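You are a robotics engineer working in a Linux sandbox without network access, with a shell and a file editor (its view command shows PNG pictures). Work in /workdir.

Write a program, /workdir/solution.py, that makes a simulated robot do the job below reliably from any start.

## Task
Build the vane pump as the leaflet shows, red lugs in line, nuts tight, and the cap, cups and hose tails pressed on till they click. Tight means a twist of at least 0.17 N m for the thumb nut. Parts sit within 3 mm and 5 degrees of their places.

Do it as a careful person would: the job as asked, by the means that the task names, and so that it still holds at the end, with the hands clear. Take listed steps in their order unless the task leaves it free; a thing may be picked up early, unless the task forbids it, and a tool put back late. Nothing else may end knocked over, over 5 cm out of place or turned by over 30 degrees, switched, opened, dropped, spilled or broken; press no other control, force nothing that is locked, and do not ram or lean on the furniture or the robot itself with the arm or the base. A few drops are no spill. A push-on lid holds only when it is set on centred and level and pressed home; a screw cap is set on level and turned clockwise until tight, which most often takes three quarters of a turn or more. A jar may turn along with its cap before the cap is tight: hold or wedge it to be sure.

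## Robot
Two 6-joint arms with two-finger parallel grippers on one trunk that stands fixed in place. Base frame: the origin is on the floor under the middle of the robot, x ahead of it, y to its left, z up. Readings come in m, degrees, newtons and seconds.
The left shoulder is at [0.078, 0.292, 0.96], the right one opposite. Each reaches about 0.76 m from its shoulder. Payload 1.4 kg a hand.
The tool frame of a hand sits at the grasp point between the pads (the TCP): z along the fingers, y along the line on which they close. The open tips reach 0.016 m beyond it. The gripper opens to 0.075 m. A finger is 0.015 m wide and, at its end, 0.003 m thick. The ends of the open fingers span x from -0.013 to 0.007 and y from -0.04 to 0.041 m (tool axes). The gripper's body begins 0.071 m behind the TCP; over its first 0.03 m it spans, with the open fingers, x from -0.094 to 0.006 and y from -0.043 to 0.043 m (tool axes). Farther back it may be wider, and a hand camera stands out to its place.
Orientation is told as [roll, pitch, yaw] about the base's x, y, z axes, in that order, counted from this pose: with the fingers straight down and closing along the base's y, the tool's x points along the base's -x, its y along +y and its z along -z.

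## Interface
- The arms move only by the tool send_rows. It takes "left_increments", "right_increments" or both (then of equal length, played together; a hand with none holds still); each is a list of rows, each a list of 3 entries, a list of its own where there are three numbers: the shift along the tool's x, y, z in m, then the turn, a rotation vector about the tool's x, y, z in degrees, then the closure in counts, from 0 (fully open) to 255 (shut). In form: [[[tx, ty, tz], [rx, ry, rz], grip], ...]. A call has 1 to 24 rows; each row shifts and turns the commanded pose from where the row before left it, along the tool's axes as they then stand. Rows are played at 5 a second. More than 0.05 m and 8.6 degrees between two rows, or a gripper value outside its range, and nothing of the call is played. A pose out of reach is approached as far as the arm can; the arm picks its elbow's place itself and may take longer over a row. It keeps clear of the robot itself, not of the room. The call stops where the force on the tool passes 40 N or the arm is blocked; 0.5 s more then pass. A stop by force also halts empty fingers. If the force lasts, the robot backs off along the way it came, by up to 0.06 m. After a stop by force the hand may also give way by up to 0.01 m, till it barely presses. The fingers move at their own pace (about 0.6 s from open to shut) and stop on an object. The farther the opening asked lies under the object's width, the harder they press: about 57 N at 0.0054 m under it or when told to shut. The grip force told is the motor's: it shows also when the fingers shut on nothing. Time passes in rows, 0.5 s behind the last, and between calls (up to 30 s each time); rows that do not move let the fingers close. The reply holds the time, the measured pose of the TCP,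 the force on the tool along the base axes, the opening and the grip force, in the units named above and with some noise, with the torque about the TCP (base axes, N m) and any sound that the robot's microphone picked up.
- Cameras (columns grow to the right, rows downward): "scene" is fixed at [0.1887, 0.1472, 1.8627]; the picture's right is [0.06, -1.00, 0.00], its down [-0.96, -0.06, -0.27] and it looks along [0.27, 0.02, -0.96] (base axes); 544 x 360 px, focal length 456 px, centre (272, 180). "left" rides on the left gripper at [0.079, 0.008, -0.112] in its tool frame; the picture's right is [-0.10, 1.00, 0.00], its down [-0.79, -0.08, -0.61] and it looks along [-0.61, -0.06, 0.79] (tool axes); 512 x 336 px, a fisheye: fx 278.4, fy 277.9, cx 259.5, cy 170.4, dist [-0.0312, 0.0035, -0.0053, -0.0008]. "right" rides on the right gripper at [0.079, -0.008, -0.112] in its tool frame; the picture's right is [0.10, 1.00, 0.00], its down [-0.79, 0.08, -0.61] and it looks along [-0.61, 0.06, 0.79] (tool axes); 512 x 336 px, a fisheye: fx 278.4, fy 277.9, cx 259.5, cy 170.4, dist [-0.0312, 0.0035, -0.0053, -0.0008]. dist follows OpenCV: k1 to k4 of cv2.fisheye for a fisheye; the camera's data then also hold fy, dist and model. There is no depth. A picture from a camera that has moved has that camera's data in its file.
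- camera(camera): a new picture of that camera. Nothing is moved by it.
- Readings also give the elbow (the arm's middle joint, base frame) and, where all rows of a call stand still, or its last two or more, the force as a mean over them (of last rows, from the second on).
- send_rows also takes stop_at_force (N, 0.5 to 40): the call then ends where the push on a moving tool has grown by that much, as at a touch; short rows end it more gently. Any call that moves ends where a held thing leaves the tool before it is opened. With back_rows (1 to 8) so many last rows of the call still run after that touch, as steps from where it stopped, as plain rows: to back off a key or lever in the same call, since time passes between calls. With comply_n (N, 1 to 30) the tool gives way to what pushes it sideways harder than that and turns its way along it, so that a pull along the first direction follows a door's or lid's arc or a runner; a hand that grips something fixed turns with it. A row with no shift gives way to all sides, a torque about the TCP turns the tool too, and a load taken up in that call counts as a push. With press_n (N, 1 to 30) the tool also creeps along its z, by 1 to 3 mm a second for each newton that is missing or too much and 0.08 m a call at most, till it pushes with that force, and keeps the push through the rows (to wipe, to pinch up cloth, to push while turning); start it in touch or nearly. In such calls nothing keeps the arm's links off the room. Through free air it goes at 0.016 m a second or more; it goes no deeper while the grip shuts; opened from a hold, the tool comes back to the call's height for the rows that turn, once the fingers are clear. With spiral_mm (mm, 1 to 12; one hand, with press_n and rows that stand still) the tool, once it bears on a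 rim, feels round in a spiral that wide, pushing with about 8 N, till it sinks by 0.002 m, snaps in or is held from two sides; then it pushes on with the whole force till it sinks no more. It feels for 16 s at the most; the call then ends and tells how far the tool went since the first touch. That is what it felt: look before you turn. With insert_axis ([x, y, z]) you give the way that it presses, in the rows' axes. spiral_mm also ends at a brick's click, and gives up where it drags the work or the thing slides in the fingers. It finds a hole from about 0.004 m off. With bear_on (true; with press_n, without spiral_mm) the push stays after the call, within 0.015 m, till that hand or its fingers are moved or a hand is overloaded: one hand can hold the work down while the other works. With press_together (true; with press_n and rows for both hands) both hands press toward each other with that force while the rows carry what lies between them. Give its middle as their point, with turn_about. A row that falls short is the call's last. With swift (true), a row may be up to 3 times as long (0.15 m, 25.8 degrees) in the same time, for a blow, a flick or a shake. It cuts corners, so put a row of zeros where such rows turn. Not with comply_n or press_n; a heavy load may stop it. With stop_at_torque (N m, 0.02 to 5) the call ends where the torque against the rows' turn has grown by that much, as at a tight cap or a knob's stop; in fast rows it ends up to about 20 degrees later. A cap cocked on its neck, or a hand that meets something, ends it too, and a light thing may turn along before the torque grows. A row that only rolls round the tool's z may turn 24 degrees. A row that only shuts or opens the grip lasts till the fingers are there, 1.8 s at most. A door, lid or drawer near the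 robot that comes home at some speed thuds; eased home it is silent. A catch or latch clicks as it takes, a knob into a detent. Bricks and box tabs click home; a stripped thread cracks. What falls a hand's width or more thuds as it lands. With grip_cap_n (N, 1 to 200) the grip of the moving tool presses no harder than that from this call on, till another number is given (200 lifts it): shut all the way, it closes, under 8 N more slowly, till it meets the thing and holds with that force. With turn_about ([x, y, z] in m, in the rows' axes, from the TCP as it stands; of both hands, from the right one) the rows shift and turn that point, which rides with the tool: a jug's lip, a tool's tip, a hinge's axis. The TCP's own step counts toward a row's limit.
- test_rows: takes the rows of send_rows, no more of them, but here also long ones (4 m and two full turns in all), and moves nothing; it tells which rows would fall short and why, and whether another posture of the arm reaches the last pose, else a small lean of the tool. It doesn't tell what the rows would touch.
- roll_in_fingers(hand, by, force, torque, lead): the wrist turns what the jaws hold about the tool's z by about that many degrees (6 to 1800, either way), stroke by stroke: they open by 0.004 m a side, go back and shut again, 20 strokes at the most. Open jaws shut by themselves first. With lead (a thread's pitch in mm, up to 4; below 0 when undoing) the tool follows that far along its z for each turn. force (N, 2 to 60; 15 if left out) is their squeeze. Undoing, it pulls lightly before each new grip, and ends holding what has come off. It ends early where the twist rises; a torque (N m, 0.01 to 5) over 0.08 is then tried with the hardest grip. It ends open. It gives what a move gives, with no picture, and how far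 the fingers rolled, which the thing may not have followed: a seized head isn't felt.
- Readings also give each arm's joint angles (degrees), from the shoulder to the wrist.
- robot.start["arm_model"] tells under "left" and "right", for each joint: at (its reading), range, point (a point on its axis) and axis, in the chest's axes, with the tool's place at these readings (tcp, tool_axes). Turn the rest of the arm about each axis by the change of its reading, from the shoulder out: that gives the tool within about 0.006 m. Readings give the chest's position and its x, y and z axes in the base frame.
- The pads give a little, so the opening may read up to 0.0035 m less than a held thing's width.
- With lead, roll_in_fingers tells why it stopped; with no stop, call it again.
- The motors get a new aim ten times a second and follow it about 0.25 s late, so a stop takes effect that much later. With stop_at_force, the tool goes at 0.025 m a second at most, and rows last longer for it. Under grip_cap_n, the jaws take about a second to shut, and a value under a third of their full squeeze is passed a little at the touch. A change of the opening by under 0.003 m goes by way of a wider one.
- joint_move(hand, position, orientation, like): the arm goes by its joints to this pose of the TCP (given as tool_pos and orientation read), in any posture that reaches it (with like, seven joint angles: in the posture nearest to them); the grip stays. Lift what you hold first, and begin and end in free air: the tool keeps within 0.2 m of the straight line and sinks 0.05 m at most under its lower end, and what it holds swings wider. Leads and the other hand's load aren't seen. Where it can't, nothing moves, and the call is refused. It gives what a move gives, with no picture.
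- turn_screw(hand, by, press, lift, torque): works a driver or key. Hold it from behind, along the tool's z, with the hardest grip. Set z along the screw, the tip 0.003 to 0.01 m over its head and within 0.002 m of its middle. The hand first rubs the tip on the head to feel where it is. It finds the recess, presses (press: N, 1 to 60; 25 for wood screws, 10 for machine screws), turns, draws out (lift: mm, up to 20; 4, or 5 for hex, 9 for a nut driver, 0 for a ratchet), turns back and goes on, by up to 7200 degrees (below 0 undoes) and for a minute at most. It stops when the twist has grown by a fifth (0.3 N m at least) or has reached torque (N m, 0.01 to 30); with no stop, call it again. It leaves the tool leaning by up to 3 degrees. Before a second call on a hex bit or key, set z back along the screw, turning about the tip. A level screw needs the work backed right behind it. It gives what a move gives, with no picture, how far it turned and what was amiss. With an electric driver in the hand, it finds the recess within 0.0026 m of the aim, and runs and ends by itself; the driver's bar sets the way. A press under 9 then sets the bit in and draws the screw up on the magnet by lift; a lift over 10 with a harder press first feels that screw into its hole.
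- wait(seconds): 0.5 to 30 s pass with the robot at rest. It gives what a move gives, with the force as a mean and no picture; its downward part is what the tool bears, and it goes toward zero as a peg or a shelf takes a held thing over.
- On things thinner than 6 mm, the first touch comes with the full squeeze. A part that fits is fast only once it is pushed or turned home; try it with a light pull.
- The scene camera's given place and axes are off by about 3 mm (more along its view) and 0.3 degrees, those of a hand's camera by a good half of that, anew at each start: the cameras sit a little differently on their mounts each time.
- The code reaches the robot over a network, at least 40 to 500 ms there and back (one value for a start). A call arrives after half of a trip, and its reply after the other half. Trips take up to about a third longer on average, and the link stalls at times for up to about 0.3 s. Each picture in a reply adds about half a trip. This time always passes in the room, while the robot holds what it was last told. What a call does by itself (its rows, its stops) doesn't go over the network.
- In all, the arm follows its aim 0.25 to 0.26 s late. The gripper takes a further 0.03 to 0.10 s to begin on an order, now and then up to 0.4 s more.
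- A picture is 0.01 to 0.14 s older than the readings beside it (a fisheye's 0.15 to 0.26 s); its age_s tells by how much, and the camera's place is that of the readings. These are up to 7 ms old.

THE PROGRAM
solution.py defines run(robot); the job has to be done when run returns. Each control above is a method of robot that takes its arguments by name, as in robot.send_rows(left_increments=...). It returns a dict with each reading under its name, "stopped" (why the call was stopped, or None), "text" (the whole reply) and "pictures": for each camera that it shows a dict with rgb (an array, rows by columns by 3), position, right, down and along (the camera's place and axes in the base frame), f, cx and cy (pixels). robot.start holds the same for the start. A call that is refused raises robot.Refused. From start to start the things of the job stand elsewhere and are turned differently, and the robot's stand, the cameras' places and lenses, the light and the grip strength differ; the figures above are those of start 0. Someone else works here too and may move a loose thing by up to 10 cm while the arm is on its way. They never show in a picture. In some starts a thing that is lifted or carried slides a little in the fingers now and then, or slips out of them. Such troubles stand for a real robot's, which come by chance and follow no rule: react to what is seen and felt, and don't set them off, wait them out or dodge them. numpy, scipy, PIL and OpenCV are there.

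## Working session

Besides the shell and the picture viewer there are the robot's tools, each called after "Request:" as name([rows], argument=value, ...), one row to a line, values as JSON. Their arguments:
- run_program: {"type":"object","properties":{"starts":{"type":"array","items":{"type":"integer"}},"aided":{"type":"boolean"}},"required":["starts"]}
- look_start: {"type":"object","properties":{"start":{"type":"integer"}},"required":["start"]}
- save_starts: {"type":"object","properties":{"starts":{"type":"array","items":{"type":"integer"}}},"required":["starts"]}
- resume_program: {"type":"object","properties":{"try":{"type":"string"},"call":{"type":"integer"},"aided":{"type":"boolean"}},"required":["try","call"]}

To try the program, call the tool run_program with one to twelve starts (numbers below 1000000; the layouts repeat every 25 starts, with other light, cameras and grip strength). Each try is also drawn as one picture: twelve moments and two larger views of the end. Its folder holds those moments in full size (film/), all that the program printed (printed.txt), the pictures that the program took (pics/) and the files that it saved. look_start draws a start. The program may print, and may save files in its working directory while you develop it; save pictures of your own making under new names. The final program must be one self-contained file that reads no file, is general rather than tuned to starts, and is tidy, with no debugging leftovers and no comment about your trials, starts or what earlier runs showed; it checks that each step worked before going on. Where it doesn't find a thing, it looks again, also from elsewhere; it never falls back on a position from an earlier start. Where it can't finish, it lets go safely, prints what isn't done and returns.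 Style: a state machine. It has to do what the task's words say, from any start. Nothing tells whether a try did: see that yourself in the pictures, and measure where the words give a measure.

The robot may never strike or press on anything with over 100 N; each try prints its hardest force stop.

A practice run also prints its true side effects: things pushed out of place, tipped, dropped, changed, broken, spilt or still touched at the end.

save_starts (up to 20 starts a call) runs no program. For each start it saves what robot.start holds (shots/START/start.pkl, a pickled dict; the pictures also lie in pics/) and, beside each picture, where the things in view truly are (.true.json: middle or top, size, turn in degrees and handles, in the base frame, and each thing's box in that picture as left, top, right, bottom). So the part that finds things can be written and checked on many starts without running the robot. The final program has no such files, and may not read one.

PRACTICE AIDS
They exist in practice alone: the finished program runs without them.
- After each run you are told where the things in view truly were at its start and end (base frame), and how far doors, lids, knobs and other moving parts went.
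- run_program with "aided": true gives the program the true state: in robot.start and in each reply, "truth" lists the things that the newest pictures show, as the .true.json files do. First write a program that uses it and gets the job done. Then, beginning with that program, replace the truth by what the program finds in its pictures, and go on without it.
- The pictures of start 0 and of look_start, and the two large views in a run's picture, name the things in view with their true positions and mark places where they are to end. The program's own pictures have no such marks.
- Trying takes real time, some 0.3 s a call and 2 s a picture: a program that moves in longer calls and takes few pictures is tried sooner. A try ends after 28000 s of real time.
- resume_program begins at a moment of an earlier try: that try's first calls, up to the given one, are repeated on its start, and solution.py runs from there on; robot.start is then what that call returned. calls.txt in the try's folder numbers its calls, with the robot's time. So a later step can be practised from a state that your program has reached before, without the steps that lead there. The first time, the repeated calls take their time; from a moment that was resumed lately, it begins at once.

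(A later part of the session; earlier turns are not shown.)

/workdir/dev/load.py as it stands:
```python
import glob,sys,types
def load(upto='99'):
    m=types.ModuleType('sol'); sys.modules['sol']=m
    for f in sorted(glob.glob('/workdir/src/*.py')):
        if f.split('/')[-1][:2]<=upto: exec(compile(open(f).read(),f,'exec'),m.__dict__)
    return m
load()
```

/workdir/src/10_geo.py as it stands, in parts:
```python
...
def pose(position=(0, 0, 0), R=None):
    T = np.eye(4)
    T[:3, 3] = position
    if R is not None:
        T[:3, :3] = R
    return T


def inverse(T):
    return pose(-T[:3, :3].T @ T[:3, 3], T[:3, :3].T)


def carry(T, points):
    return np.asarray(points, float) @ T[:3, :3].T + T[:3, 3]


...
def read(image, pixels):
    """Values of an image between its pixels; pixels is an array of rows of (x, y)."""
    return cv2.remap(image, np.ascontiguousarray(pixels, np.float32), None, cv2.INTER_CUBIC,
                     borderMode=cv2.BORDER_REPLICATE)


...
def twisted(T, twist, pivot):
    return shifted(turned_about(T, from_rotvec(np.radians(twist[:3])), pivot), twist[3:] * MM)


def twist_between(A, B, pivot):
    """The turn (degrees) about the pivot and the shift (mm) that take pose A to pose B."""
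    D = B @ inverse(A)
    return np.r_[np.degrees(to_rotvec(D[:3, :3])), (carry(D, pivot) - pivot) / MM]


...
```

View /workdir/v/a.png

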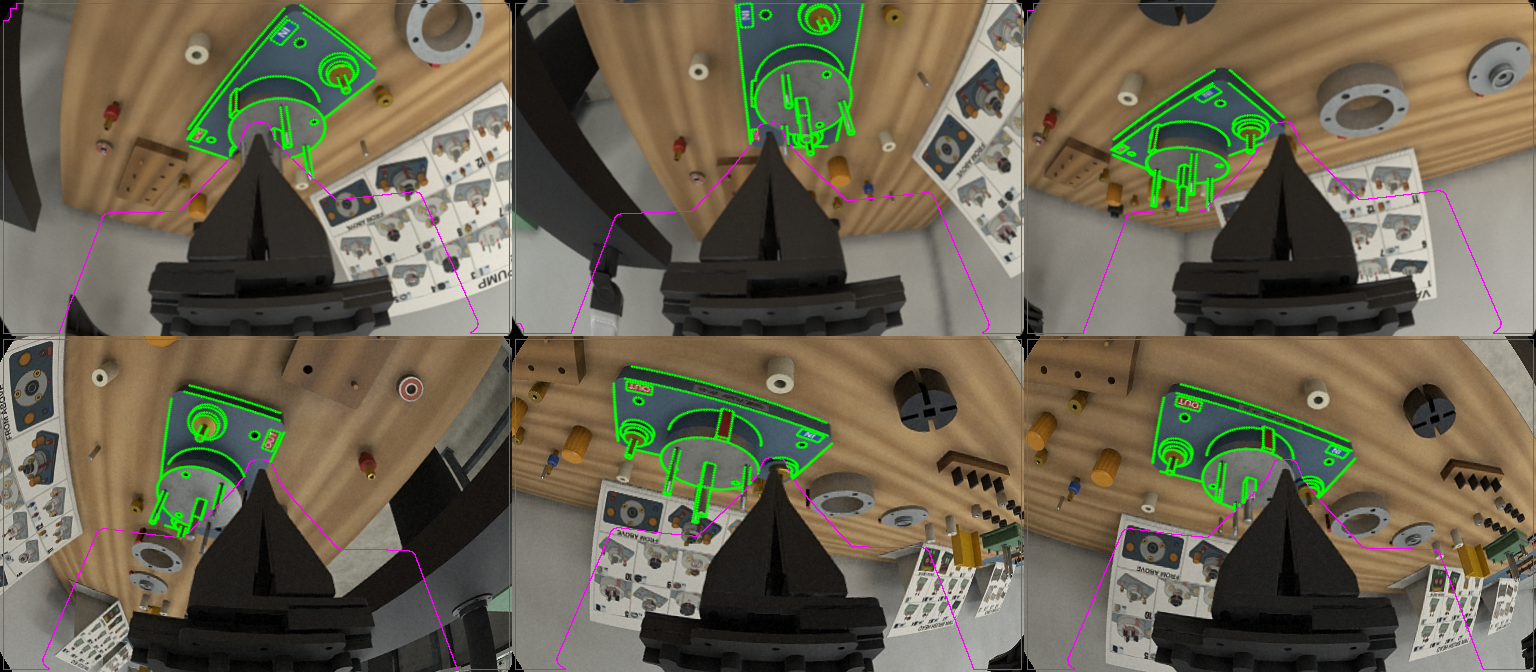

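```bash
cd /workdir/dev; cat > calan.py <<'E'
import load; from sol import *
import pickle,kin0
from scipy.optimize import least_squares
np.set_printoptions(linewidth=200,suppress=True,precision=2)
D=pickle.load(open('cal.pkl','rb'))
def FK(h,q): p,R=kin0.fk(h,q); return pose(p,R)
def grav(h,q):
    # gravity moment arms
    r=np.radians; T=FK(h,q); s=kin0.SG[h]
    def com(q):
        T=FK(h,q); return carry(T,[-0.04,0,-0.10])[2]
    g=np.array([(com(q+d)-com(q))/1e-3*57.3 for d in np.eye(6)*1e-3])
    return g
for s in D:
  for h in ('left','right'):
    L=[d for d in D[s] if d['h']==h and d['sup']>0.62 and d['seen']>250]
    for d in L:
        d['q']=kin0.ik(h,d['tool'][:3,3],d['tool'][:3,:3]) ; 
        if d['q'] is None or d['q'][2]<30: d['q']=np.array(d['state'][h+'_joint angles'])[[0,1,3,4,5,6]]
        d['mount']=inverse(FK(h,d['q']))@d['read']; d['g']=grav(h,d['q'])
    E=np.array([twist_between(d['tool'],d['true']@inverse(d['read'])@d['tool'],d['tool'][:3,3]) for d in L])
    print(s,h,len(L),'raw mean',E.mean(0),'sd',E.std(0))
    if s==8: print(np.c_[[d['q'] for d in L],E][:10])
    def res(x,mode):
        out=[]
        for d in L:
            dq=x[:6].copy()
            if 'sag' in mode: dq+=x[12:18]*d['g']*10
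            if 'sign' in mode: dq+=x[18:24]*np.tanh(d['g']/0.01)
            T=FK(h,d['q']+dq)@d['mount']
            T=T@twisted(np.eye(4),x[6:12]*('mount' in mode),np.zeros(3))
            T=twisted(T,x[24:30]*('base' in mode),d['B'][:3,3])
            e=twist_between(T,d['true'],d['tool'][:3,3]); out.append(e*[4,4,4,1,1,1])
        return np.r_[np.ravel(out),x[:6]/5,x[6:9]/3,x[9:12]/5,x[12:24]/3,x[24:27]/.3,x[27:30]/3]
    for mode in (['base'],['base','mount'],['base','mount','sag'],['base','mount','sag','sign']):
        r=least_squares(res,np.zeros(30),args=(mode,),max_nfev=6); e=r.fun[:6*len(L)].reshape(-1,6)/[4,4,4,1,1,1]
        print('  ',len(mode),'sd',e.std(0),'dq',r.x[:6],'mount',r.x[6:12],*(['sag',r.x[13:18]] if 'sag' in mode else []),*(['sign',r.x[19:24]] if 'sign' in mode else []))
E
python3 calan.py
```

```text
8 left 26 raw mean [  1.91   0.02   1.1   -0.5   -8.52 -12.67] sd [0.21 0.56 0.21 3.54 4.   1.55]
[[ 35.23  15.03 104.36  39.38  83.26 -14.12   1.74   0.14   1.42   0.06 -10.33 -12.32]
 [ 30.98  28.17  78.38  62.17  74.61 -54.23   2.08   0.28   1.24  -4.85 -11.46 -12.98]
 [ 20.87  -0.38 131.83  18.78  87.1   -5.06   1.23   0.78   1.49  -0.77 -15.85 -10.45]
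 [ 16.22  19.83  94.45  66.96  68.12 -95.54   2.07   0.84   0.85  -5.47 -16.05 -10.65]
 [ 56.89  38.62  59.55  80.48  89.65 -14.61   1.86  -0.96   0.9    4.13  -6.7  -14.5 ]
 [ 39.04  32.18  69.79  78.19 100.11 -91.9    1.72  -0.19   0.93  -4.75 -10.81 -14.08]
 [ 38.61  53.63  42.31  76.08  90.6   20.12   1.96  -0.05   1.02  -1.37  -7.3  -12.71]
 [ 51.39  24.49  81.97  74.99  91.95 107.63   1.99  -0.76   0.88   6.18  -1.9  -16.03]
 [ 48.27  40.12  67.21  67.22 100.48  63.25   1.94  -0.55   0.97   3.11  -3.95 -12.97]
 [ 42.16  56.59  38.43  81.74  79.79 -13.3    2.25  -0.27   1.03  -0.8   -7.15 -12.9 ]]
   1 sd [0.22 0.14 0.12 2.47 3.39 1.62] dq [ 0.34  0.15 -0.39  2.16  0.98  1.  ] mount [ 0. -0. -0.  0.  0.  0.]
   2 sd [0.18 0.14 0.11 2.   2.2  0.97] dq [ 0.45 -0.    0.03  1.63  1.23  0.58] mount [-0.05  0.3  -0.34 -0.73 -0.21  6.25]
   3 sd [0.11 0.16 0.11 1.83 1.88 1.01] dq [ 0.46 -1.96  1.04  2.35  1.22  0.61] mount [-0.16  0.27 -0.32 -0.64 -2.1   8.02] sag [-0.35  0.44 -1.4  -1.8  -0.12]
   4 sd [0.12 0.19 0.11 1.73 1.89 0.97] dq [ 0.48 -1.27  0.97  2.08  1.25  0.63] mount [-0.17  0.26 -0.35 -0.76 -2.07  8.05] sag [-0.3   0.47 -0.56 -1.37 -0.02] sign [ 0.46 -0.35 -0.32 -0.07 -0.25]
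8 right 26 raw mean [  0.37  -3.03   2.4    0.59   1.23 -10.05] sd [0.48 0.36 0.15 1.87 3.24 1.85]
[[ 28.25  37.97  73.03  71.28  95.54  48.28   0.6   -2.91   2.7   -0.71  -0.26 -11.73]
 [ 32.94   9.39 102.9   53.02  91.79   6.03   0.21  -3.23   2.23   3.73   2.31  -9.98]
 [ 37.12  37.3   77.27  65.    89.22  92.53   0.63  -3.16   2.41  -1.78  -5.31 -10.72]
 [ 28.81  16.9   91.91  58.99  98.65  14.83   0.09  -2.8    2.41   1.98   2.12 -10.38]
 [ 23.42  24.5   89.26  63.8   80.6  -77.15   0.19  -3.35   2.59  -0.47   7.22  -9.5 ]
 [ 53.05  19.56 107.35  30.54 105.61  32.75   0.37  -2.42   2.18   1.35  -1.04  -5.73]
 [ 42.99  19.02  98.27  48.29  91.57  25.02   0.47  -3.02   2.3    2.72   0.01  -9.65]
 [ 26.96  53.1   45.98  75.62  76.42 -73.44   0.17  -3.2    2.46  -3.63   4.5   -9.35]
 [ 12.48  33.25  70.06  61.26  78.94 -35.39  -0.63  -3.32   2.16  -0.21   3.38  -9.57]
 [ 25.45  13.96 105.55  44.58  82.61 -22.69  -0.03  -3.45   2.29   2.73   3.55  -7.91]]
   1 sd [0.12 0.2  0.09 2.64 3.06 1.83] dq [ 0.75 -0.82  1.47 -2.48  0.82 -1.66] mount [-0. -0. -0. -0. -0.  0.]
   2 sd [0.11 0.18 0.09 1.87 2.02 1.41] dq [ 0.49 -0.62  1.74 -3.06  0.8  -1.85] mount [-0.06  0.23 -0.11 -0.77  2.69  3.22]
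   3 sd [0.12 0.13 0.08 1.74 1.77 1.11] dq [ 0.51 -3.65  2.82 -2.47  0.76 -1.79] mount [-0.16  0.17 -0.19 -0.68 -0.13  5.88] sag [-0.55  0.32 -0.99 -2.08 -0.27]
   4 sd [0.14 0.14 0.08 1.73 1.73 1.1 ] dq [ 0.52 -2.66  2.18 -2.58  0.74 -1.74] mount [-0.16  0.16 -0.22 -0.73 -0.16  5.89] sag [-0.54  0.34 -0.45 -0.58 -0.07] sign [ 0.95 -0.78 -0.18 -0.24 -0.7 ]
9 left 25 raw mean [  3.81   1.99  -1.78   7.4   -4.87 -14.12] sd [0.75 0.38 0.32 4.57 5.81 2.59]
   1 sd [0.13 0.16 0.1  3.35 3.75 1.16] dq [ 0.26  0.82 -0.39  4.13  1.66 -2.2 ] mount [-0.  0.  0. -0.  0. -0.]
   2 sd [0.13 0.17 0.11 2.46 2.45 0.98] dq [ 0.    0.6  -1.16  5.02  1.7  -1.75] mount [-0.05 -0.3   0.52  0.85 -0.48  6.61]
   3 sd [0.19 0.21 0.11 2.   2.29 1.15] dq [-0.02  0.92 -3.33  5.14  1.69 -1.75] mount [ 0.   -0.33  0.48  0.61 -2.19  8.4 ] sag [ 0.05 -0.58 -0.85  0.94 -0.11]
   4 sd [0.19 0.19 0.11 1.99 2.25 1.11] dq [-0.04  0.61 -2.38  5.1   1.7  -1.78] mount [ 0.03 -0.31  0.46  0.56 -2.16  8.25] sag [ 0.05 -0.64 -0.02  1.08 -0.02] sign [-0.25  1.02 -0.27 -0.02 -0.22]
9 right 26 raw mean [ -1.23   0.18   1.97   8.05  -6.83 -14.22] sd [0.39 0.23 0.13 3.25 5.48 1.5 ]
   1 sd [0.14 0.19 0.13 3.64 3.02 1.95] dq [ 0.06 -0.94  2.35  0.4   0.39 -1.08] mount [-0. -0.  0. -0. -0. -0.]
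   2 sd [0.14 0.13 0.13 1.78 2.23 1.12] dq [-0.05 -0.45  1.21  0.76  0.24 -0.86] mount [-0.09  0.32 -0.28  0.24  0.2   7.15]
   3 sd [0.12 0.13 0.13 1.72 1.89 0.96] dq [ 0.05 -2.12  0.34  0.97  0.37 -0.74] mount [-0.15  0.25 -0.39  0.21 -1.47  8.99] sag [-0.34 -0.32 -0.96 -0.83 -0.94]
   4 sd [0.13 0.15 0.12 1.69 1.83 0.95] dq [ 0.06 -1.49  0.27  0.8   0.37 -0.75] mount [-0.16  0.23 -0.4   0.17 -1.46  8.95] sag [-0.31 -0.37 -0.04 -0.95 -0.2 ] sign [ 0.54 -0.1  -0.29  0.03 -2.01]
7 left 24 raw mean [ -0.97  -1.61   2.38  12.07  -7.17 -10.11] sd [0.53 0.38 0.1  4.24 3.44 2.22]
   1 sd [0.18 0.16 0.11 3.33 4.23 2.37] dq [-0.33 -1.75  2.47 -1.96  0.38  1.91] mount [ 0. -0.  0. -0. -0. -0.]
   2 sd [0.14 0.13 0.11 2.   2.   1.38] dq [-0.23 -0.63  0.59 -1.33  0.34  1.4 ] mount [ 0.1   0.5  -0.52 -0.32  1.96  6.76]
   3 sd [0.14 0.17 0.11 1.71 1.81 1.22] dq [-0.35 -2.08  0.63 -1.26  0.28  1.37] mount [-0.01  0.35 -0.46  0.01  0.06  8.9 ] sag [-0.28  0.07 -1.45 -0.55 -0.23]
   4 sd [0.15 0.17 0.11 1.66 1.81 1.22] dq [-0.35 -1.5   0.45 -1.4   0.26  1.41] mount [-0.01  0.33 -0.46  0.    0.05  8.92] sag [-0.27  0.04 -1.03  0.48 -0.03] sign [ 0.54 -0.16 -0.21 -0.2  -0.26]
7 right 26 raw mean [ 3.35 -2.09 -0.66  8.49  8.53 -4.71] sd [0.47 0.67 0.36 1.7  1.6  2.81]
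   1 sd [0.17 0.2  0.11 2.06 1.86 1.18] dq [-0.57 -0.18  0.22 -3.41 -1.82  0.41] mount [ 0. -0. -0.  0.  0.  0.]
   2 sd [0.16 0.17 0.11 1.77 1.86 1.09] dq [-0.67 -0.4   0.54 -3.64 -1.8   0.5 ] mount [ 0.07  0.15 -0.2   0.68 -1.43  2.77]
   3 sd [0.1  0.16 0.13 1.7  1.59 1.04] dq [-0.78 -2.83  1.58 -3.14 -1.95  0.4 ] mount [ 0.01  0.13 -0.21  0.67 -2.7   4.14] sag [-0.43  0.28 -0.8  -1.53  0.07]
   4 sd [0.1  0.16 0.14 1.7  1.6  1.04] dq [-0.78 -2.06  1.19 -3.19 -1.95  0.39] mount [ 0.01  0.11 -0.21  0.68 -2.69  4.14] sag [-0.43  0.28 -0.69 -1.3   0.03] sign [ 0.74 -0.43 -0.05 -0.04  0.28]
```

```bash
cd /workdir/dev; python3 - <<'E'
s=open('calan.py').read()
s=s.replace("    if s==8: print","    if 0: print")
s=s.replace("e=twist_between(T,d['true'],","tr=pose(d['B'][:3,3]+(d['true'][:3,3]-d['B'][:3,3])*(1+x[30]/100),d['true'][:3,:3]); e=twist_between(T,tr,")
s=s.replace("np.zeros(30)","np.zeros(31)").replace("x[27:30]/3]","x[27:30]/3,x[30]/10]").replace("'dq',r.x[:6]","'scale %.2f'%r.x[30],'base',r.x[24:30],'dq',r.x[:6]").replace("['base'],['base','mount'],['base','mount','sag'],['base','mount','sag','sign']","['base','mount'],['base','mount','sag']")
open('calan.py','w').write(s)
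E
python3 calan.py
```

```text
8 left 26 raw mean [  1.91   0.02   1.1   -0.5   -8.52 -12.67] sd [0.21 0.56 0.21 3.54 4.   1.55]
   2 sd [0.13 0.16 0.11 0.67 0.64 0.48] scale 4.20 base [ 0.28 -0.22  0.37  0.44 -5.82 -0.86] dq [0.58 0.27 0.46 0.45 1.35 0.95] mount [-0.02  0.18 -0.17 -0.54  1.19 -2.79]
   3 sd [0.07 0.14 0.11 0.62 0.63 0.43] scale 4.11 base [ 0.21 -0.31  0.38  0.8  -6.28  0.67] dq [ 0.57  0.1  -0.47  0.66  1.33  0.91] mount [-0.07  0.18 -0.17 -0.55 -0.01 -1.29] sag [-0.05 -0.29 -0.22 -1.    0.08]
8 right 26 raw mean [  0.37  -3.03   2.4    0.59   1.23 -10.05] sd [0.48 0.36 0.15 1.87 3.24 1.85]
   2 sd [0.11 0.15 0.09 0.44 0.61 0.41] scale 3.81 base [ -0.09  -0.56  -0.   -10.89  -8.02   1.09] dq [ 0.47  0.4   0.47 -3.18  0.75 -2.06] mount [-0.03  0.11  0.07 -1.07  1.58 -2.82]
   3 sd [0.08 0.08 0.08 0.46 0.64 0.33] scale 3.55 base [-0.03 -0.6   0.   -8.95 -6.68  0.62] dq [ 0.49 -1.08  1.31 -2.85  0.73 -2.02] mount [-0.11  0.08  0.01 -1.01 -0.03 -0.8 ] sag [-0.25  0.25 -0.6  -1.7   0.02]
9 left 25 raw mean [  3.81   1.99  -1.78   7.4   -4.87 -14.12] sd [0.75 0.38 0.32 4.57 5.81 2.59]
   2 sd [0.15 0.17 0.11 0.76 0.95 0.63] scale 5.12 base [  0.22  -0.14   0.22  14.17 -12.58  -2.43] dq [ 0.02  0.38  0.06  3.55  1.7  -2.  ] mount [-0.05 -0.11  0.28  0.78  1.56 -4.36]
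   3 sd [0.16 0.14 0.11 0.67 0.85 0.65] scale 4.86 base [  0.3   -0.08   0.2   13.62 -11.98  -2.92] dq [ 0.01  0.38 -0.74  3.69  1.7  -1.99] mount [-0.02 -0.12  0.26  0.63  0.58 -2.94] sag [ 0.   -0.18 -0.5   0.54 -0.18]
9 right 26 raw mean [ -1.23   0.18   1.97   8.05  -6.83 -14.22] sd [0.39 0.23 0.13 3.25 5.48 1.5 ]
   2 sd [0.14 0.11 0.13 0.71 0.82 0.47] scale 4.15 base [-0.2  -0.43  0.79  5.17 -7.11 -0.16] dq [-0.18  0.34  0.35  0.51  0.32 -1.26] mount [-0.09  0.21 -0.09 -0.12 -0.21 -1.07]
   3 sd [0.11 0.08 0.13 0.64 0.73 0.41] scale 3.91 base [-0.1  -0.44  0.78  5.98 -6.29 -0.04] dq [-0.13 -0.48  0.62  0.66  0.36 -1.19] mount [-0.14  0.17 -0.15 -0.11 -1.26  0.54] sag [-0.16  0.11 -0.83 -0.61 -0.67]
7 left 24 raw mean [ -0.97  -1.61   2.38  12.07  -7.17 -10.11] sd [0.53 0.38 0.1  4.24 3.44 2.22]
   2 sd [0.12 0.12 0.11 0.53 0.65 0.45] scale 4.26 base [ 0.15 -0.26  0.02 -0.29 -0.03 -0.44] dq [-0.22  0.09 -0.02 -1.87  0.27  1.71] mount [ 0.09  0.36 -0.32 -0.27  1.3  -0.56]
   3 sd [0.09 0.1  0.11 0.45 0.63 0.43] scale 4.08 base [ 0.14 -0.31  0.03  0.13 -0.48 -0.01] dq [-0.25 -0.39  0.05 -1.79  0.26  1.69] mount [ 0.04  0.31 -0.33 -0.17  0.28  0.9 ] sag [-0.09  0.04 -0.59 -0.62 -0.33]
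7 right 26 raw mean [ 3.35 -2.09 -0.66  8.49  8.53 -4.71] sd [0.47 0.67 0.36 1.7  1.6  2.81]
   2 sd [0.14 0.15 0.11 0.47 0.77 0.38] scale 3.85 base [-0.19  0.04 -0.02 -6.62 -4.05  0.17] dq [-0.57 -0.2   0.43 -4.07 -1.87  0.72] mount [ 0.11  0.13 -0.24  0.57  0.24 -5.68]
   3 sd [0.09 0.12 0.12 0.46 0.75 0.28] scale 3.68 base [-0.13 -0.12 -0.03 -4.68 -2.69  0.14] dq [-0.63 -1.47  1.08 -3.74 -1.96  0.66] mount [ 0.05  0.12 -0.26  0.56 -0.9  -4.18] sag [-0.23  0.2  -0.59 -1.18 -0.27]
```

```bash
cd /workdir; ls; wc -l src/* dev/*.py; ls runs
```

```text
dev
pics
runs
shots
solution.py
src
start0
truths.py
v
   11 src/00_head.py
  363 src/10_geo.py
   65 dev/ba.py
   29 dev/ba0.py
   33 dev/ba_base.py
   48 dev/ba_base2.py
   24 dev/basepos.py
   37 dev/calan.py
   44 dev/kin0.py
   52 dev/lib0.py
    7 dev/load.py
   19 dev/mont.py
    8 dev/zoom.py
  740 total
003_start5
004_start0
005_start0
006_start5
007_start5
008_start14
009_start14
010_start7
010_start8
010_start9
```

```bash
cd /workdir; cat src/00_head.py src/10_geo.py
```

```text
"""Builds the vane pump of the leaflet with two arms, guided by the hand cameras."""
import copy
import math

import cv2
import numpy as np
from scipy.spatial.transform import Rotation

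MM = 0.001
TABLE = 0.74
UP = np.array([0.0, 0.0, 1.0])


# ---------------------------------------------------------------- poses

def turn(axis, degrees):
    """Rotation matrix about a named axis."""
    c, s = math.cos(math.radians(degrees)), math.sin(math.radians(degrees))
    i, j = {"x": (1, 2), "y": (2, 0), "z": (0, 1)}[axis]
    R = np.eye(3)
    R[i, i], R[i, j], R[j, i], R[j, j] = c, -s, s, c
    return R


def from_rotvec(radians):
    return Rotation.from_rotvec(radians).as_matrix()


def to_rotvec(R):
    return Rotation.from_matrix(R).as_rotvec()


def pose(position=(0, 0, 0), R=None):
    T = np.eye(4)
    T[:3, 3] = position
    if R is not None:
        T[:3, :3] = R
    return T


def inverse(T):
    return pose(-T[:3, :3].T @ T[:3, 3], T[:3, :3].T)


def carry(T, points):
    return np.asarray(points, float) @ T[:3, :3].T + T[:3, 3]


def shifted(T, step):
    return pose(T[:3, 3] + step, T[:3, :3])


def turned_about(T, R, point):
    return pose(point + R @ (T[:3, 3] - point), R @ T[:3, :3])


def unit(v):
    return v / np.maximum(np.linalg.norm(v, axis=-1, keepdims=True), 1e-12)


def wrap(degrees, period=360.0):
    return (degrees + period / 2) % period - period / 2


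def heading(v):
    return math.degrees(math.atan2(v[1], v[0]))


def flat(degrees):
    """Level unit vector with this heading."""
    return turn("z", degrees)[:, 0]


def angle_between(a, b):
    return math.degrees(math.acos(np.clip(unit(a) @ unit(b), -1, 1)))


def swing(a, b):
    """Smallest rotation that takes direction a to direction b."""
    return from_rotvec(unit(np.cross(a, b)) * math.radians(angle_between(a, b)))


# ---------------------------------------------------------------- shapes

class Shape:
    """Upright cylinders and prisms, given in mm, with sample points along their edges."""

    def __init__(self, spacing=2.0):
        self.spacing = spacing
        self.rounds, self.prisms, self.edges = [], [], []

    def circle(self, x, y, r, z, weight=1.0, dark=0):
        """dark: 1 where the inside is the darker side, -1 where the outside is."""
        count = max(10, int(2 * math.pi * round(r) / self.spacing))
        a = np.arange(count) * 2 * math.pi / count
        out = np.stack([np.cos(a), np.sin(a), 0 * a], 1)
        self.edges.append(((out * r + [x, y, z]) * MM, np.cross(UP, out), -out * dark, np.full(count, weight)))
        return self

    def line(self, a, b, weight=1.0, dark=(0, 0, 0)):
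        a, b = np.array(a, float), np.array(b, float)
        count = max(2, int(np.linalg.norm(b - a) / self.spacing + 0.01))
        t = (np.arange(count)[:, None] + 0.5) / count
        self.edges.append(((a + t * (b - a)) * MM, np.tile(unit(b - a), (count, 1)),
                           np.tile(np.array(dark, float), (count, 1)), np.full(count, weight)))
        return self

    def outline(self, corners, z, weight=1.0, dark=0):
        """corners run anticlockwise."""
        for a, b in zip(corners, corners[1:] + corners[:1]):
            inward = unit(np.array([a[1] - b[1], b[0] - a[0], 0.0]))
            self.line((*a, z), (*b, z), weight, inward * dark)
        return self

    def cylinder(self, x, y, r, z0, z1, top=1.0, side=1.0, foot=1.0, bore=None):
        """top, side and foot weigh its edges; bore is (x, y, r) of a hole that one can see through."""
        self.rounds.append((x * MM, y * MM, r * MM, z0 * MM, z1 * MM, side, bore and [v * MM for v in bore]))
        for z, weight in ((z1, top), (z0, foot)):
            if weight:
                self.circle(x, y, r, z, weight)
        return self

    def prism(self, corners, z0, z1, top=1.0, side=1.0, foot=1.0):
        self.prisms.append((np.array(corners, float) * MM, z0 * MM, z1 * MM))
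        for z, weight in ((z1, top), (z0, foot)):
            if weight:
                self.outline(corners, z, weight)
        for corner in corners if side else ():
            self.line((*corner, z0), (*corner, z1), side)
        return self

    def samples(self, eye):
        """Edge points, their directions, darker sides and weights, with the outlines seen from eye."""
        edges = list(self.edges)
        for x, y, r, z0, z1, weight, _ in self.rounds:
            if not weight:
                continue
            distance = math.hypot(eye[0] - x, eye[1] - y)
            count = max(1, int((z1 - z0) / (self.spacing * MM) + 0.01))
            z = z0 + (np.arange(count) + 0.5) / count * (z1 - z0)
            for sign in (-1, 1):
                a = math.atan2(eye[1] - y, eye[0] - x) + sign * math.acos(min(1.0, r / max(distance, 1e-9)))
                points = np.stack([0 * z + x + r * math.cos(a), 0 * z + y + r * math.sin(a), z], 1)
                edges.append((points, np.tile(UP, (count, 1)), np.zeros((count, 3)), np.full(count, weight)))
        return [np.concatenate(column) for column in zip(*edges)]

    def spans(self, start, step, grow):
        """For each solid, the range of t in which start + t * step is inside it."""
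        step = np.where(np.abs(step) < 1e-9, 1e-9, step)

        def between(z0, z1):
            a, b = (z0 - grow - start[:, 2]) / step[:, 2], (z1 + grow - start[:, 2]) / step[:, 2]
            return np.minimum(a, b), np.maximum(a, b)

        def within(x, y, r):
            ox, oy = start[:, 0] - x, start[:, 1] - y
            a = step[:, 0] ** 2 + step[:, 1] ** 2
            b = (ox * step[:, 0] + oy * step[:, 1]) / a
            square = b * b - (ox * ox + oy * oy - r * r) / a
            root = np.where(square > 0, np.sqrt(np.abs(square)), -1e6)
            return -b - root, -b + root

        for x, y, r, z0, z1, _, bore in self.rounds:
            (a, b), (c, d) = between(z0, z1), within(x, y, r + grow)
            enter, leave = np.maximum(a, c), np.minimum(b, d)
            if bore:
                c, d = within(bore[0], bore[1], bore[2] - grow)
                yield enter, np.minimum(leave, c)
                yield np.maximum(enter, d), leave
            else:
                yield enter, leave
        for corners, z0, z1 in self.prisms:
            enter, leave = between(z0, z1)
            for a, b in zip(corners, np.roll(corners, -1, 0)):
                out = unit(np.array([b[1] - a[1], a[0] - b[0]]))
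                rate = step[:, :2] @ out
                t = (grow - (start[:, :2] - a) @ out) / np.where(np.abs(rate) < 1e-12, 1e-12, rate)
                enter = np.where(rate < 0, np.maximum(enter, t), enter)
                leave = np.where(rate < 0, leave, np.minimum(leave, t))
            yield enter, leave

    def hides(self, points, eye, grow=-0.1 * MM, skip=0.0):
        """Which points lie behind this shape as seen from eye, leaving out the first skip metres."""
        step = eye - points
        first = skip / np.linalg.norm(step, axis=1)
        hidden = np.zeros(len(points), bool)
        for enter, leave in self.spans(points, step, grow):
            hidden |= np.maximum(enter, first) < np.minimum(leave, 1)
        return hidden


def rectangle(x0, x1, y0, y1):
    return [(x0, y0), (x1, y0), (x1, y1), (x0, y1)]


# ---------------------------------------------------------------- pictures

class Picture:
    """A camera's picture; eye is the camera's pose (right, down, along) as best known."""

    def __init__(self, data):
        self.rgb = np.ascontiguousarray(data["rgb"])
        self.size = self.rgb.shape[:2]
        self.focal = np.array([data["f"], data.get("fy", data["f"])])
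        self.centre = np.array([data["cx"], data["cy"]]) - 0.5
        self.dist = np.asarray(data["dist"], float) if data.get("model") == "fisheye" else None
        axes = np.stack([data["right"], data["down"], data["along"]], 1)
        self.eye = pose(data["position"], Rotation.from_matrix(axes).as_matrix())
        lit = cv2.morphologyEx((self.rgb.max(2) > 2).astype(np.uint8), cv2.MORPH_CLOSE, np.ones((9, 9)))
        self.free = cv2.erode(lit, np.ones((7, 7)), borderValue=0) > 0
        smooth = cv2.GaussianBlur(self.rgb.astype(np.float32), (0, 0), 0.6)
        self.tones = smooth @ np.float32([[0.3, 1, -1], [0.5, 0, 2], [0.2, -1, -1]])
        self.edge_maps = None

    def bent(self, angle):
        return angle * (1 + sum(k * angle ** (2 * i + 2) for i, k in enumerate(self.dist)))

    def pixels(self, local):
        """Pixels of points given in the camera's axes."""
        if self.dist is None:
            return self.centre + self.focal * local[..., :2] / np.maximum(local[..., 2:], 1e-6)
        r = np.maximum(np.hypot(local[..., 0], local[..., 1]), 1e-12)
        angle = np.arctan2(r, local[..., 2])
        radius = self.bent(np.minimum(angle, 1.3)) + np.maximum(angle - 1.3, 0)
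        return self.centre + self.focal * local[..., :2] * (radius / r)[..., None]

    def project(self, points):
        return self.pixels(carry(inverse(self.eye), points))

    def rays(self, pixels):
        """Directions of sight through these pixels, in the base frame."""
        xy = (np.asarray(pixels, float) - self.centre) / self.focal
        r = np.maximum(np.linalg.norm(xy, axis=-1, keepdims=True), 1e-9)
        angle = np.arctan(r) if self.dist is None else r.copy()
        for _ in range(0 if self.dist is None else 8):
            angle += r - self.bent(angle)
        return np.concatenate([xy / r * np.sin(angle), np.cos(angle)], -1) @ self.eye[:3, :3].T

    def on_level(self, pixels, z):
        rays = self.rays(pixels)
        return self.eye[:3, 3] + rays * (z - self.eye[2, 3]) / np.minimum(rays[..., 2:], -1e-3)

    def shows(self, pixels):
        x, y = np.round(pixels[..., 0]).astype(int), np.round(pixels[..., 1]).astype(int)
        inside = (x >= 0) & (y >= 0) & (x < self.size[1]) & (y < self.size[0])
        return inside & self.free[np.clip(y, 0, self.size[0] - 1), np.clip(x, 0, self.size[1] - 1)]


    def hide(self, points, margin):
        """Leaves the convex outline of these points out of all measuring."""
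        hull = cv2.convexHull(np.clip(np.round(self.project(points)), -2000, 2000).astype(np.int32))
        mask = cv2.fillConvexPoly(np.zeros(self.size, np.uint8), hull, 1)
        cv2.polylines(mask, [hull], True, 1, 2 * margin + 1)
        self.free = self.free & (mask == 0)

    def edges(self):
        """How clearly an edge runs through each pixel, for eight directions of its normal."""
        if self.edge_maps is None:
            gx, gy = (cv2.Sobel(self.tones, -1, *d) / 8 / (self.tones[..., :1] + 30) for d in ((1, 0), (0, 1)))
            xx, xy, yy = (gx * gx).sum(2), (gx * gy).sum(2), (gy * gy).sum(2)
            self.edge_maps = []
            for a in np.arange(8) * math.pi / 8:
                across = (xx - yy) * math.cos(2 * a) + 2 * xy * math.sin(2 * a)
                clear = np.clip(across / (xx + yy + 0.04 ** 2), 0, 1) ** 3
                self.edge_maps.append(clear.astype(np.float32))
        return self.edge_maps


def read(image, pixels):
    """Values of an image between its pixels; pixels is an array of rows of (x, y)."""
    return cv2.remap(image, np.ascontiguousarray(pixels, np.float32), None, cv2.INTER_CUBIC,
                     borderMode=cv2.BORDER_REPLICATE)


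# ---------------------------------------------------------------- fitting shapes to edges

def edge_offsets(picture, pixels, normals, dark, reach):
    """Colour steps across each edge point: their offsets in pixels and their strengths."""
    s = np.arange(-reach - 1, reach + 1.01, 0.5)
    along = normals[:, ::-1] * [-1, 1]
    line = pixels[:, None] + s[:, None] * normals[:, None]
    tones = sum(read(picture.tones, line + k * along[:, None]) for k in (-1, 0, 1)) / 3
    slope = tones[:, 2:] - tones[:, :-2]
    strength = np.where(slope[..., 0] * dark[:, None] > 0, 0, np.linalg.norm(slope, axis=2))
    a, b, c = strength[:, :-2], strength[:, 1:-1], strength[:, 2:]
    peak = (b >= a) & (b > c)
    offsets = s[2:-2] + np.where(peak, 0.25 * (a - c) / np.minimum(a - 2 * b + c, -1e-9), 0)
    return offsets, np.where(peak, b / (tones[:, 2:-2, 0] + 30), 0)


def visible_edges(picture, shape, T, blockers=()):
    """The shape's edge points that nothing hides, in its own frame."""
    eye = carry(inverse(T), picture.eye[:3, 3])
    points, runs, dark, weights = shape.samples(eye)
    keep = ~shape.hides(points, eye) & ~shape.hides(points, eye, 0.8 * MM, 8 * MM)
    for other, place in blockers:
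        into = inverse(place)
        keep &= ~other.hides(carry(into @ T, points), carry(into, picture.eye[:3, 3]), 1.2 * MM)
    return points[keep], runs[keep], dark[keep], weights[keep]


def edge_pixels(picture, T, points, runs, dark):
    pixels = picture.project(carry(T, points))
    normals = unit(picture.project(carry(T, points + runs * 1e-4)) - pixels)[:, ::-1] * [1, -1]
    return pixels, normals, np.sign(((picture.project(carry(T, points + dark * 1e-4)) - pixels) * normals).sum(1))


def best_shifts(picture, shape, T, reach, blockers=(), count=1, blur=1.0):
    """Turns of the shape about the camera that lay its edges best on the picture's: (score, pose)."""
    points, runs, dark, weights = visible_edges(picture, shape, T, blockers)
    pixels, normals, _ = edge_pixels(picture, T, points, runs, dark)
    bins = np.round(np.arctan2(normals[:, 1], normals[:, 0]) * 8 / math.pi).astype(int) % 8
    maps = [np.pad(np.where(picture.free, m, 0.15), 2 * reach, constant_values=0.15) for m in picture.edges()]
    score = np.zeros((2 * reach + 1,) * 2, np.float32)
    for (x, y), k, weight in zip(np.round(pixels).astype(int) + reach, bins, weights):
        if 0 <= x < picture.size[1] + 2 * reach and 0 <= y < picture.size[0] + 2 * reach:
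            score += weight * maps[k][y:y + 2 * reach + 1, x:x + 2 * reach + 1]
    score = cv2.GaussianBlur(score, (0, 0), blur) / max(weights.sum(), 1)
    peaks = np.argwhere(score >= cv2.dilate(score, np.ones((5, 5))))
    peaks = peaks[np.argsort(-score[tuple(peaks.T)])][:count]
    middle = pixels.mean(0) if len(pixels) else picture.centre
    return [(float(score[y, x]), turned_about(T, swing(picture.rays(middle), picture.rays(
        middle + [x - reach, y - reach])), picture.eye[:3, 3])) for y, x in peaks]


def spread(turns, slides, axes=np.eye(3)):
    """Covariance of a pose from its deviations in degrees about and mm along these axes."""
    root = np.kron(np.eye(2), axes) * np.r_[turns, slides]
    return root @ root.T + 1e-8 * np.eye(6)


def twisted(T, twist, pivot):
    return shifted(turned_about(T, from_rotvec(np.radians(twist[:3])), pivot), twist[3:] * MM)


def twist_between(A, B, pivot):
    """The turn (degrees) about the pivot and the shift (mm) that take pose A to pose B."""
    D = B @ inverse(A)
    return np.r_[np.degrees(to_rotvec(D[:3, :3])), (carry(D, pivot) - pivot) / MM]


class Fit:
    """A shape's pose, fitted to a picture's edges, given an expected pose and its spread about a pivot."""

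    def __init__(self, picture, shape, expected, covariance, pivot=None, start=None, blockers=(), reach=4):
        self.pivot = expected[:3, 3] if pivot is None else pivot
        self.pose = expected if start is None else start
        self.support = self.seen = self.surprise = 0.0
        prior = self.information = np.linalg.inv(covariance)
        widths = [w for w in (8, 6, 4, 3) if w <= reach] + [2, 2, 1.5, 1.5]
        for step, width in enumerate(widths):
            if step % 3 == 0:
                points, runs, dark, weights = visible_edges(picture, shape, self.pose, blockers)
            if len(points) < 4:
                return
            pixels, normals, darker = edge_pixels(picture, self.pose, points, runs, dark)
            offsets, strength = edge_offsets(picture, pixels, normals, darker, math.ceil(width))
            pick = (np.sqrt(np.minimum(strength, 0.2)) * np.exp(-(offsets / width) ** 2)).argmax(1)[:, None]
            offsets, strength = (np.take_along_axis(v, pick, 1)[:, 0] for v in (offsets, strength))
            shown = weights * picture.shows(pixels)
            clear = np.clip((strength - 0.015) / 0.06, 0, 1)
            rates = np.stack([((picture.project(carry(twisted(self.pose, d, self.pivot), points)) - pixels)
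                               * normals).sum(1) for d in np.eye(6) * 0.01], 1) / 0.01
            away = twist_between(expected, self.pose, self.pivot)
            change = np.zeros(6)
            for _ in range(3):
                left = offsets - rates @ change
                trust = shown * clear / (1 + (left / (0.3 * width)) ** 2) / 0.8
                self.information = prior + rates.T @ (rates * trust[:, None])
                change = np.linalg.solve(self.information, rates.T @ (trust * offsets) - prior @ away)
            self.pose = twisted(self.pose, change, self.pivot)
            self.seen = float(shown.sum())
            self.support = float((shown * clear * np.exp(-(left / 0.9) ** 2)).sum() / max(self.seen, 1))
            self.surprise = math.sqrt((away + change) @ prior @ (away + change))
```

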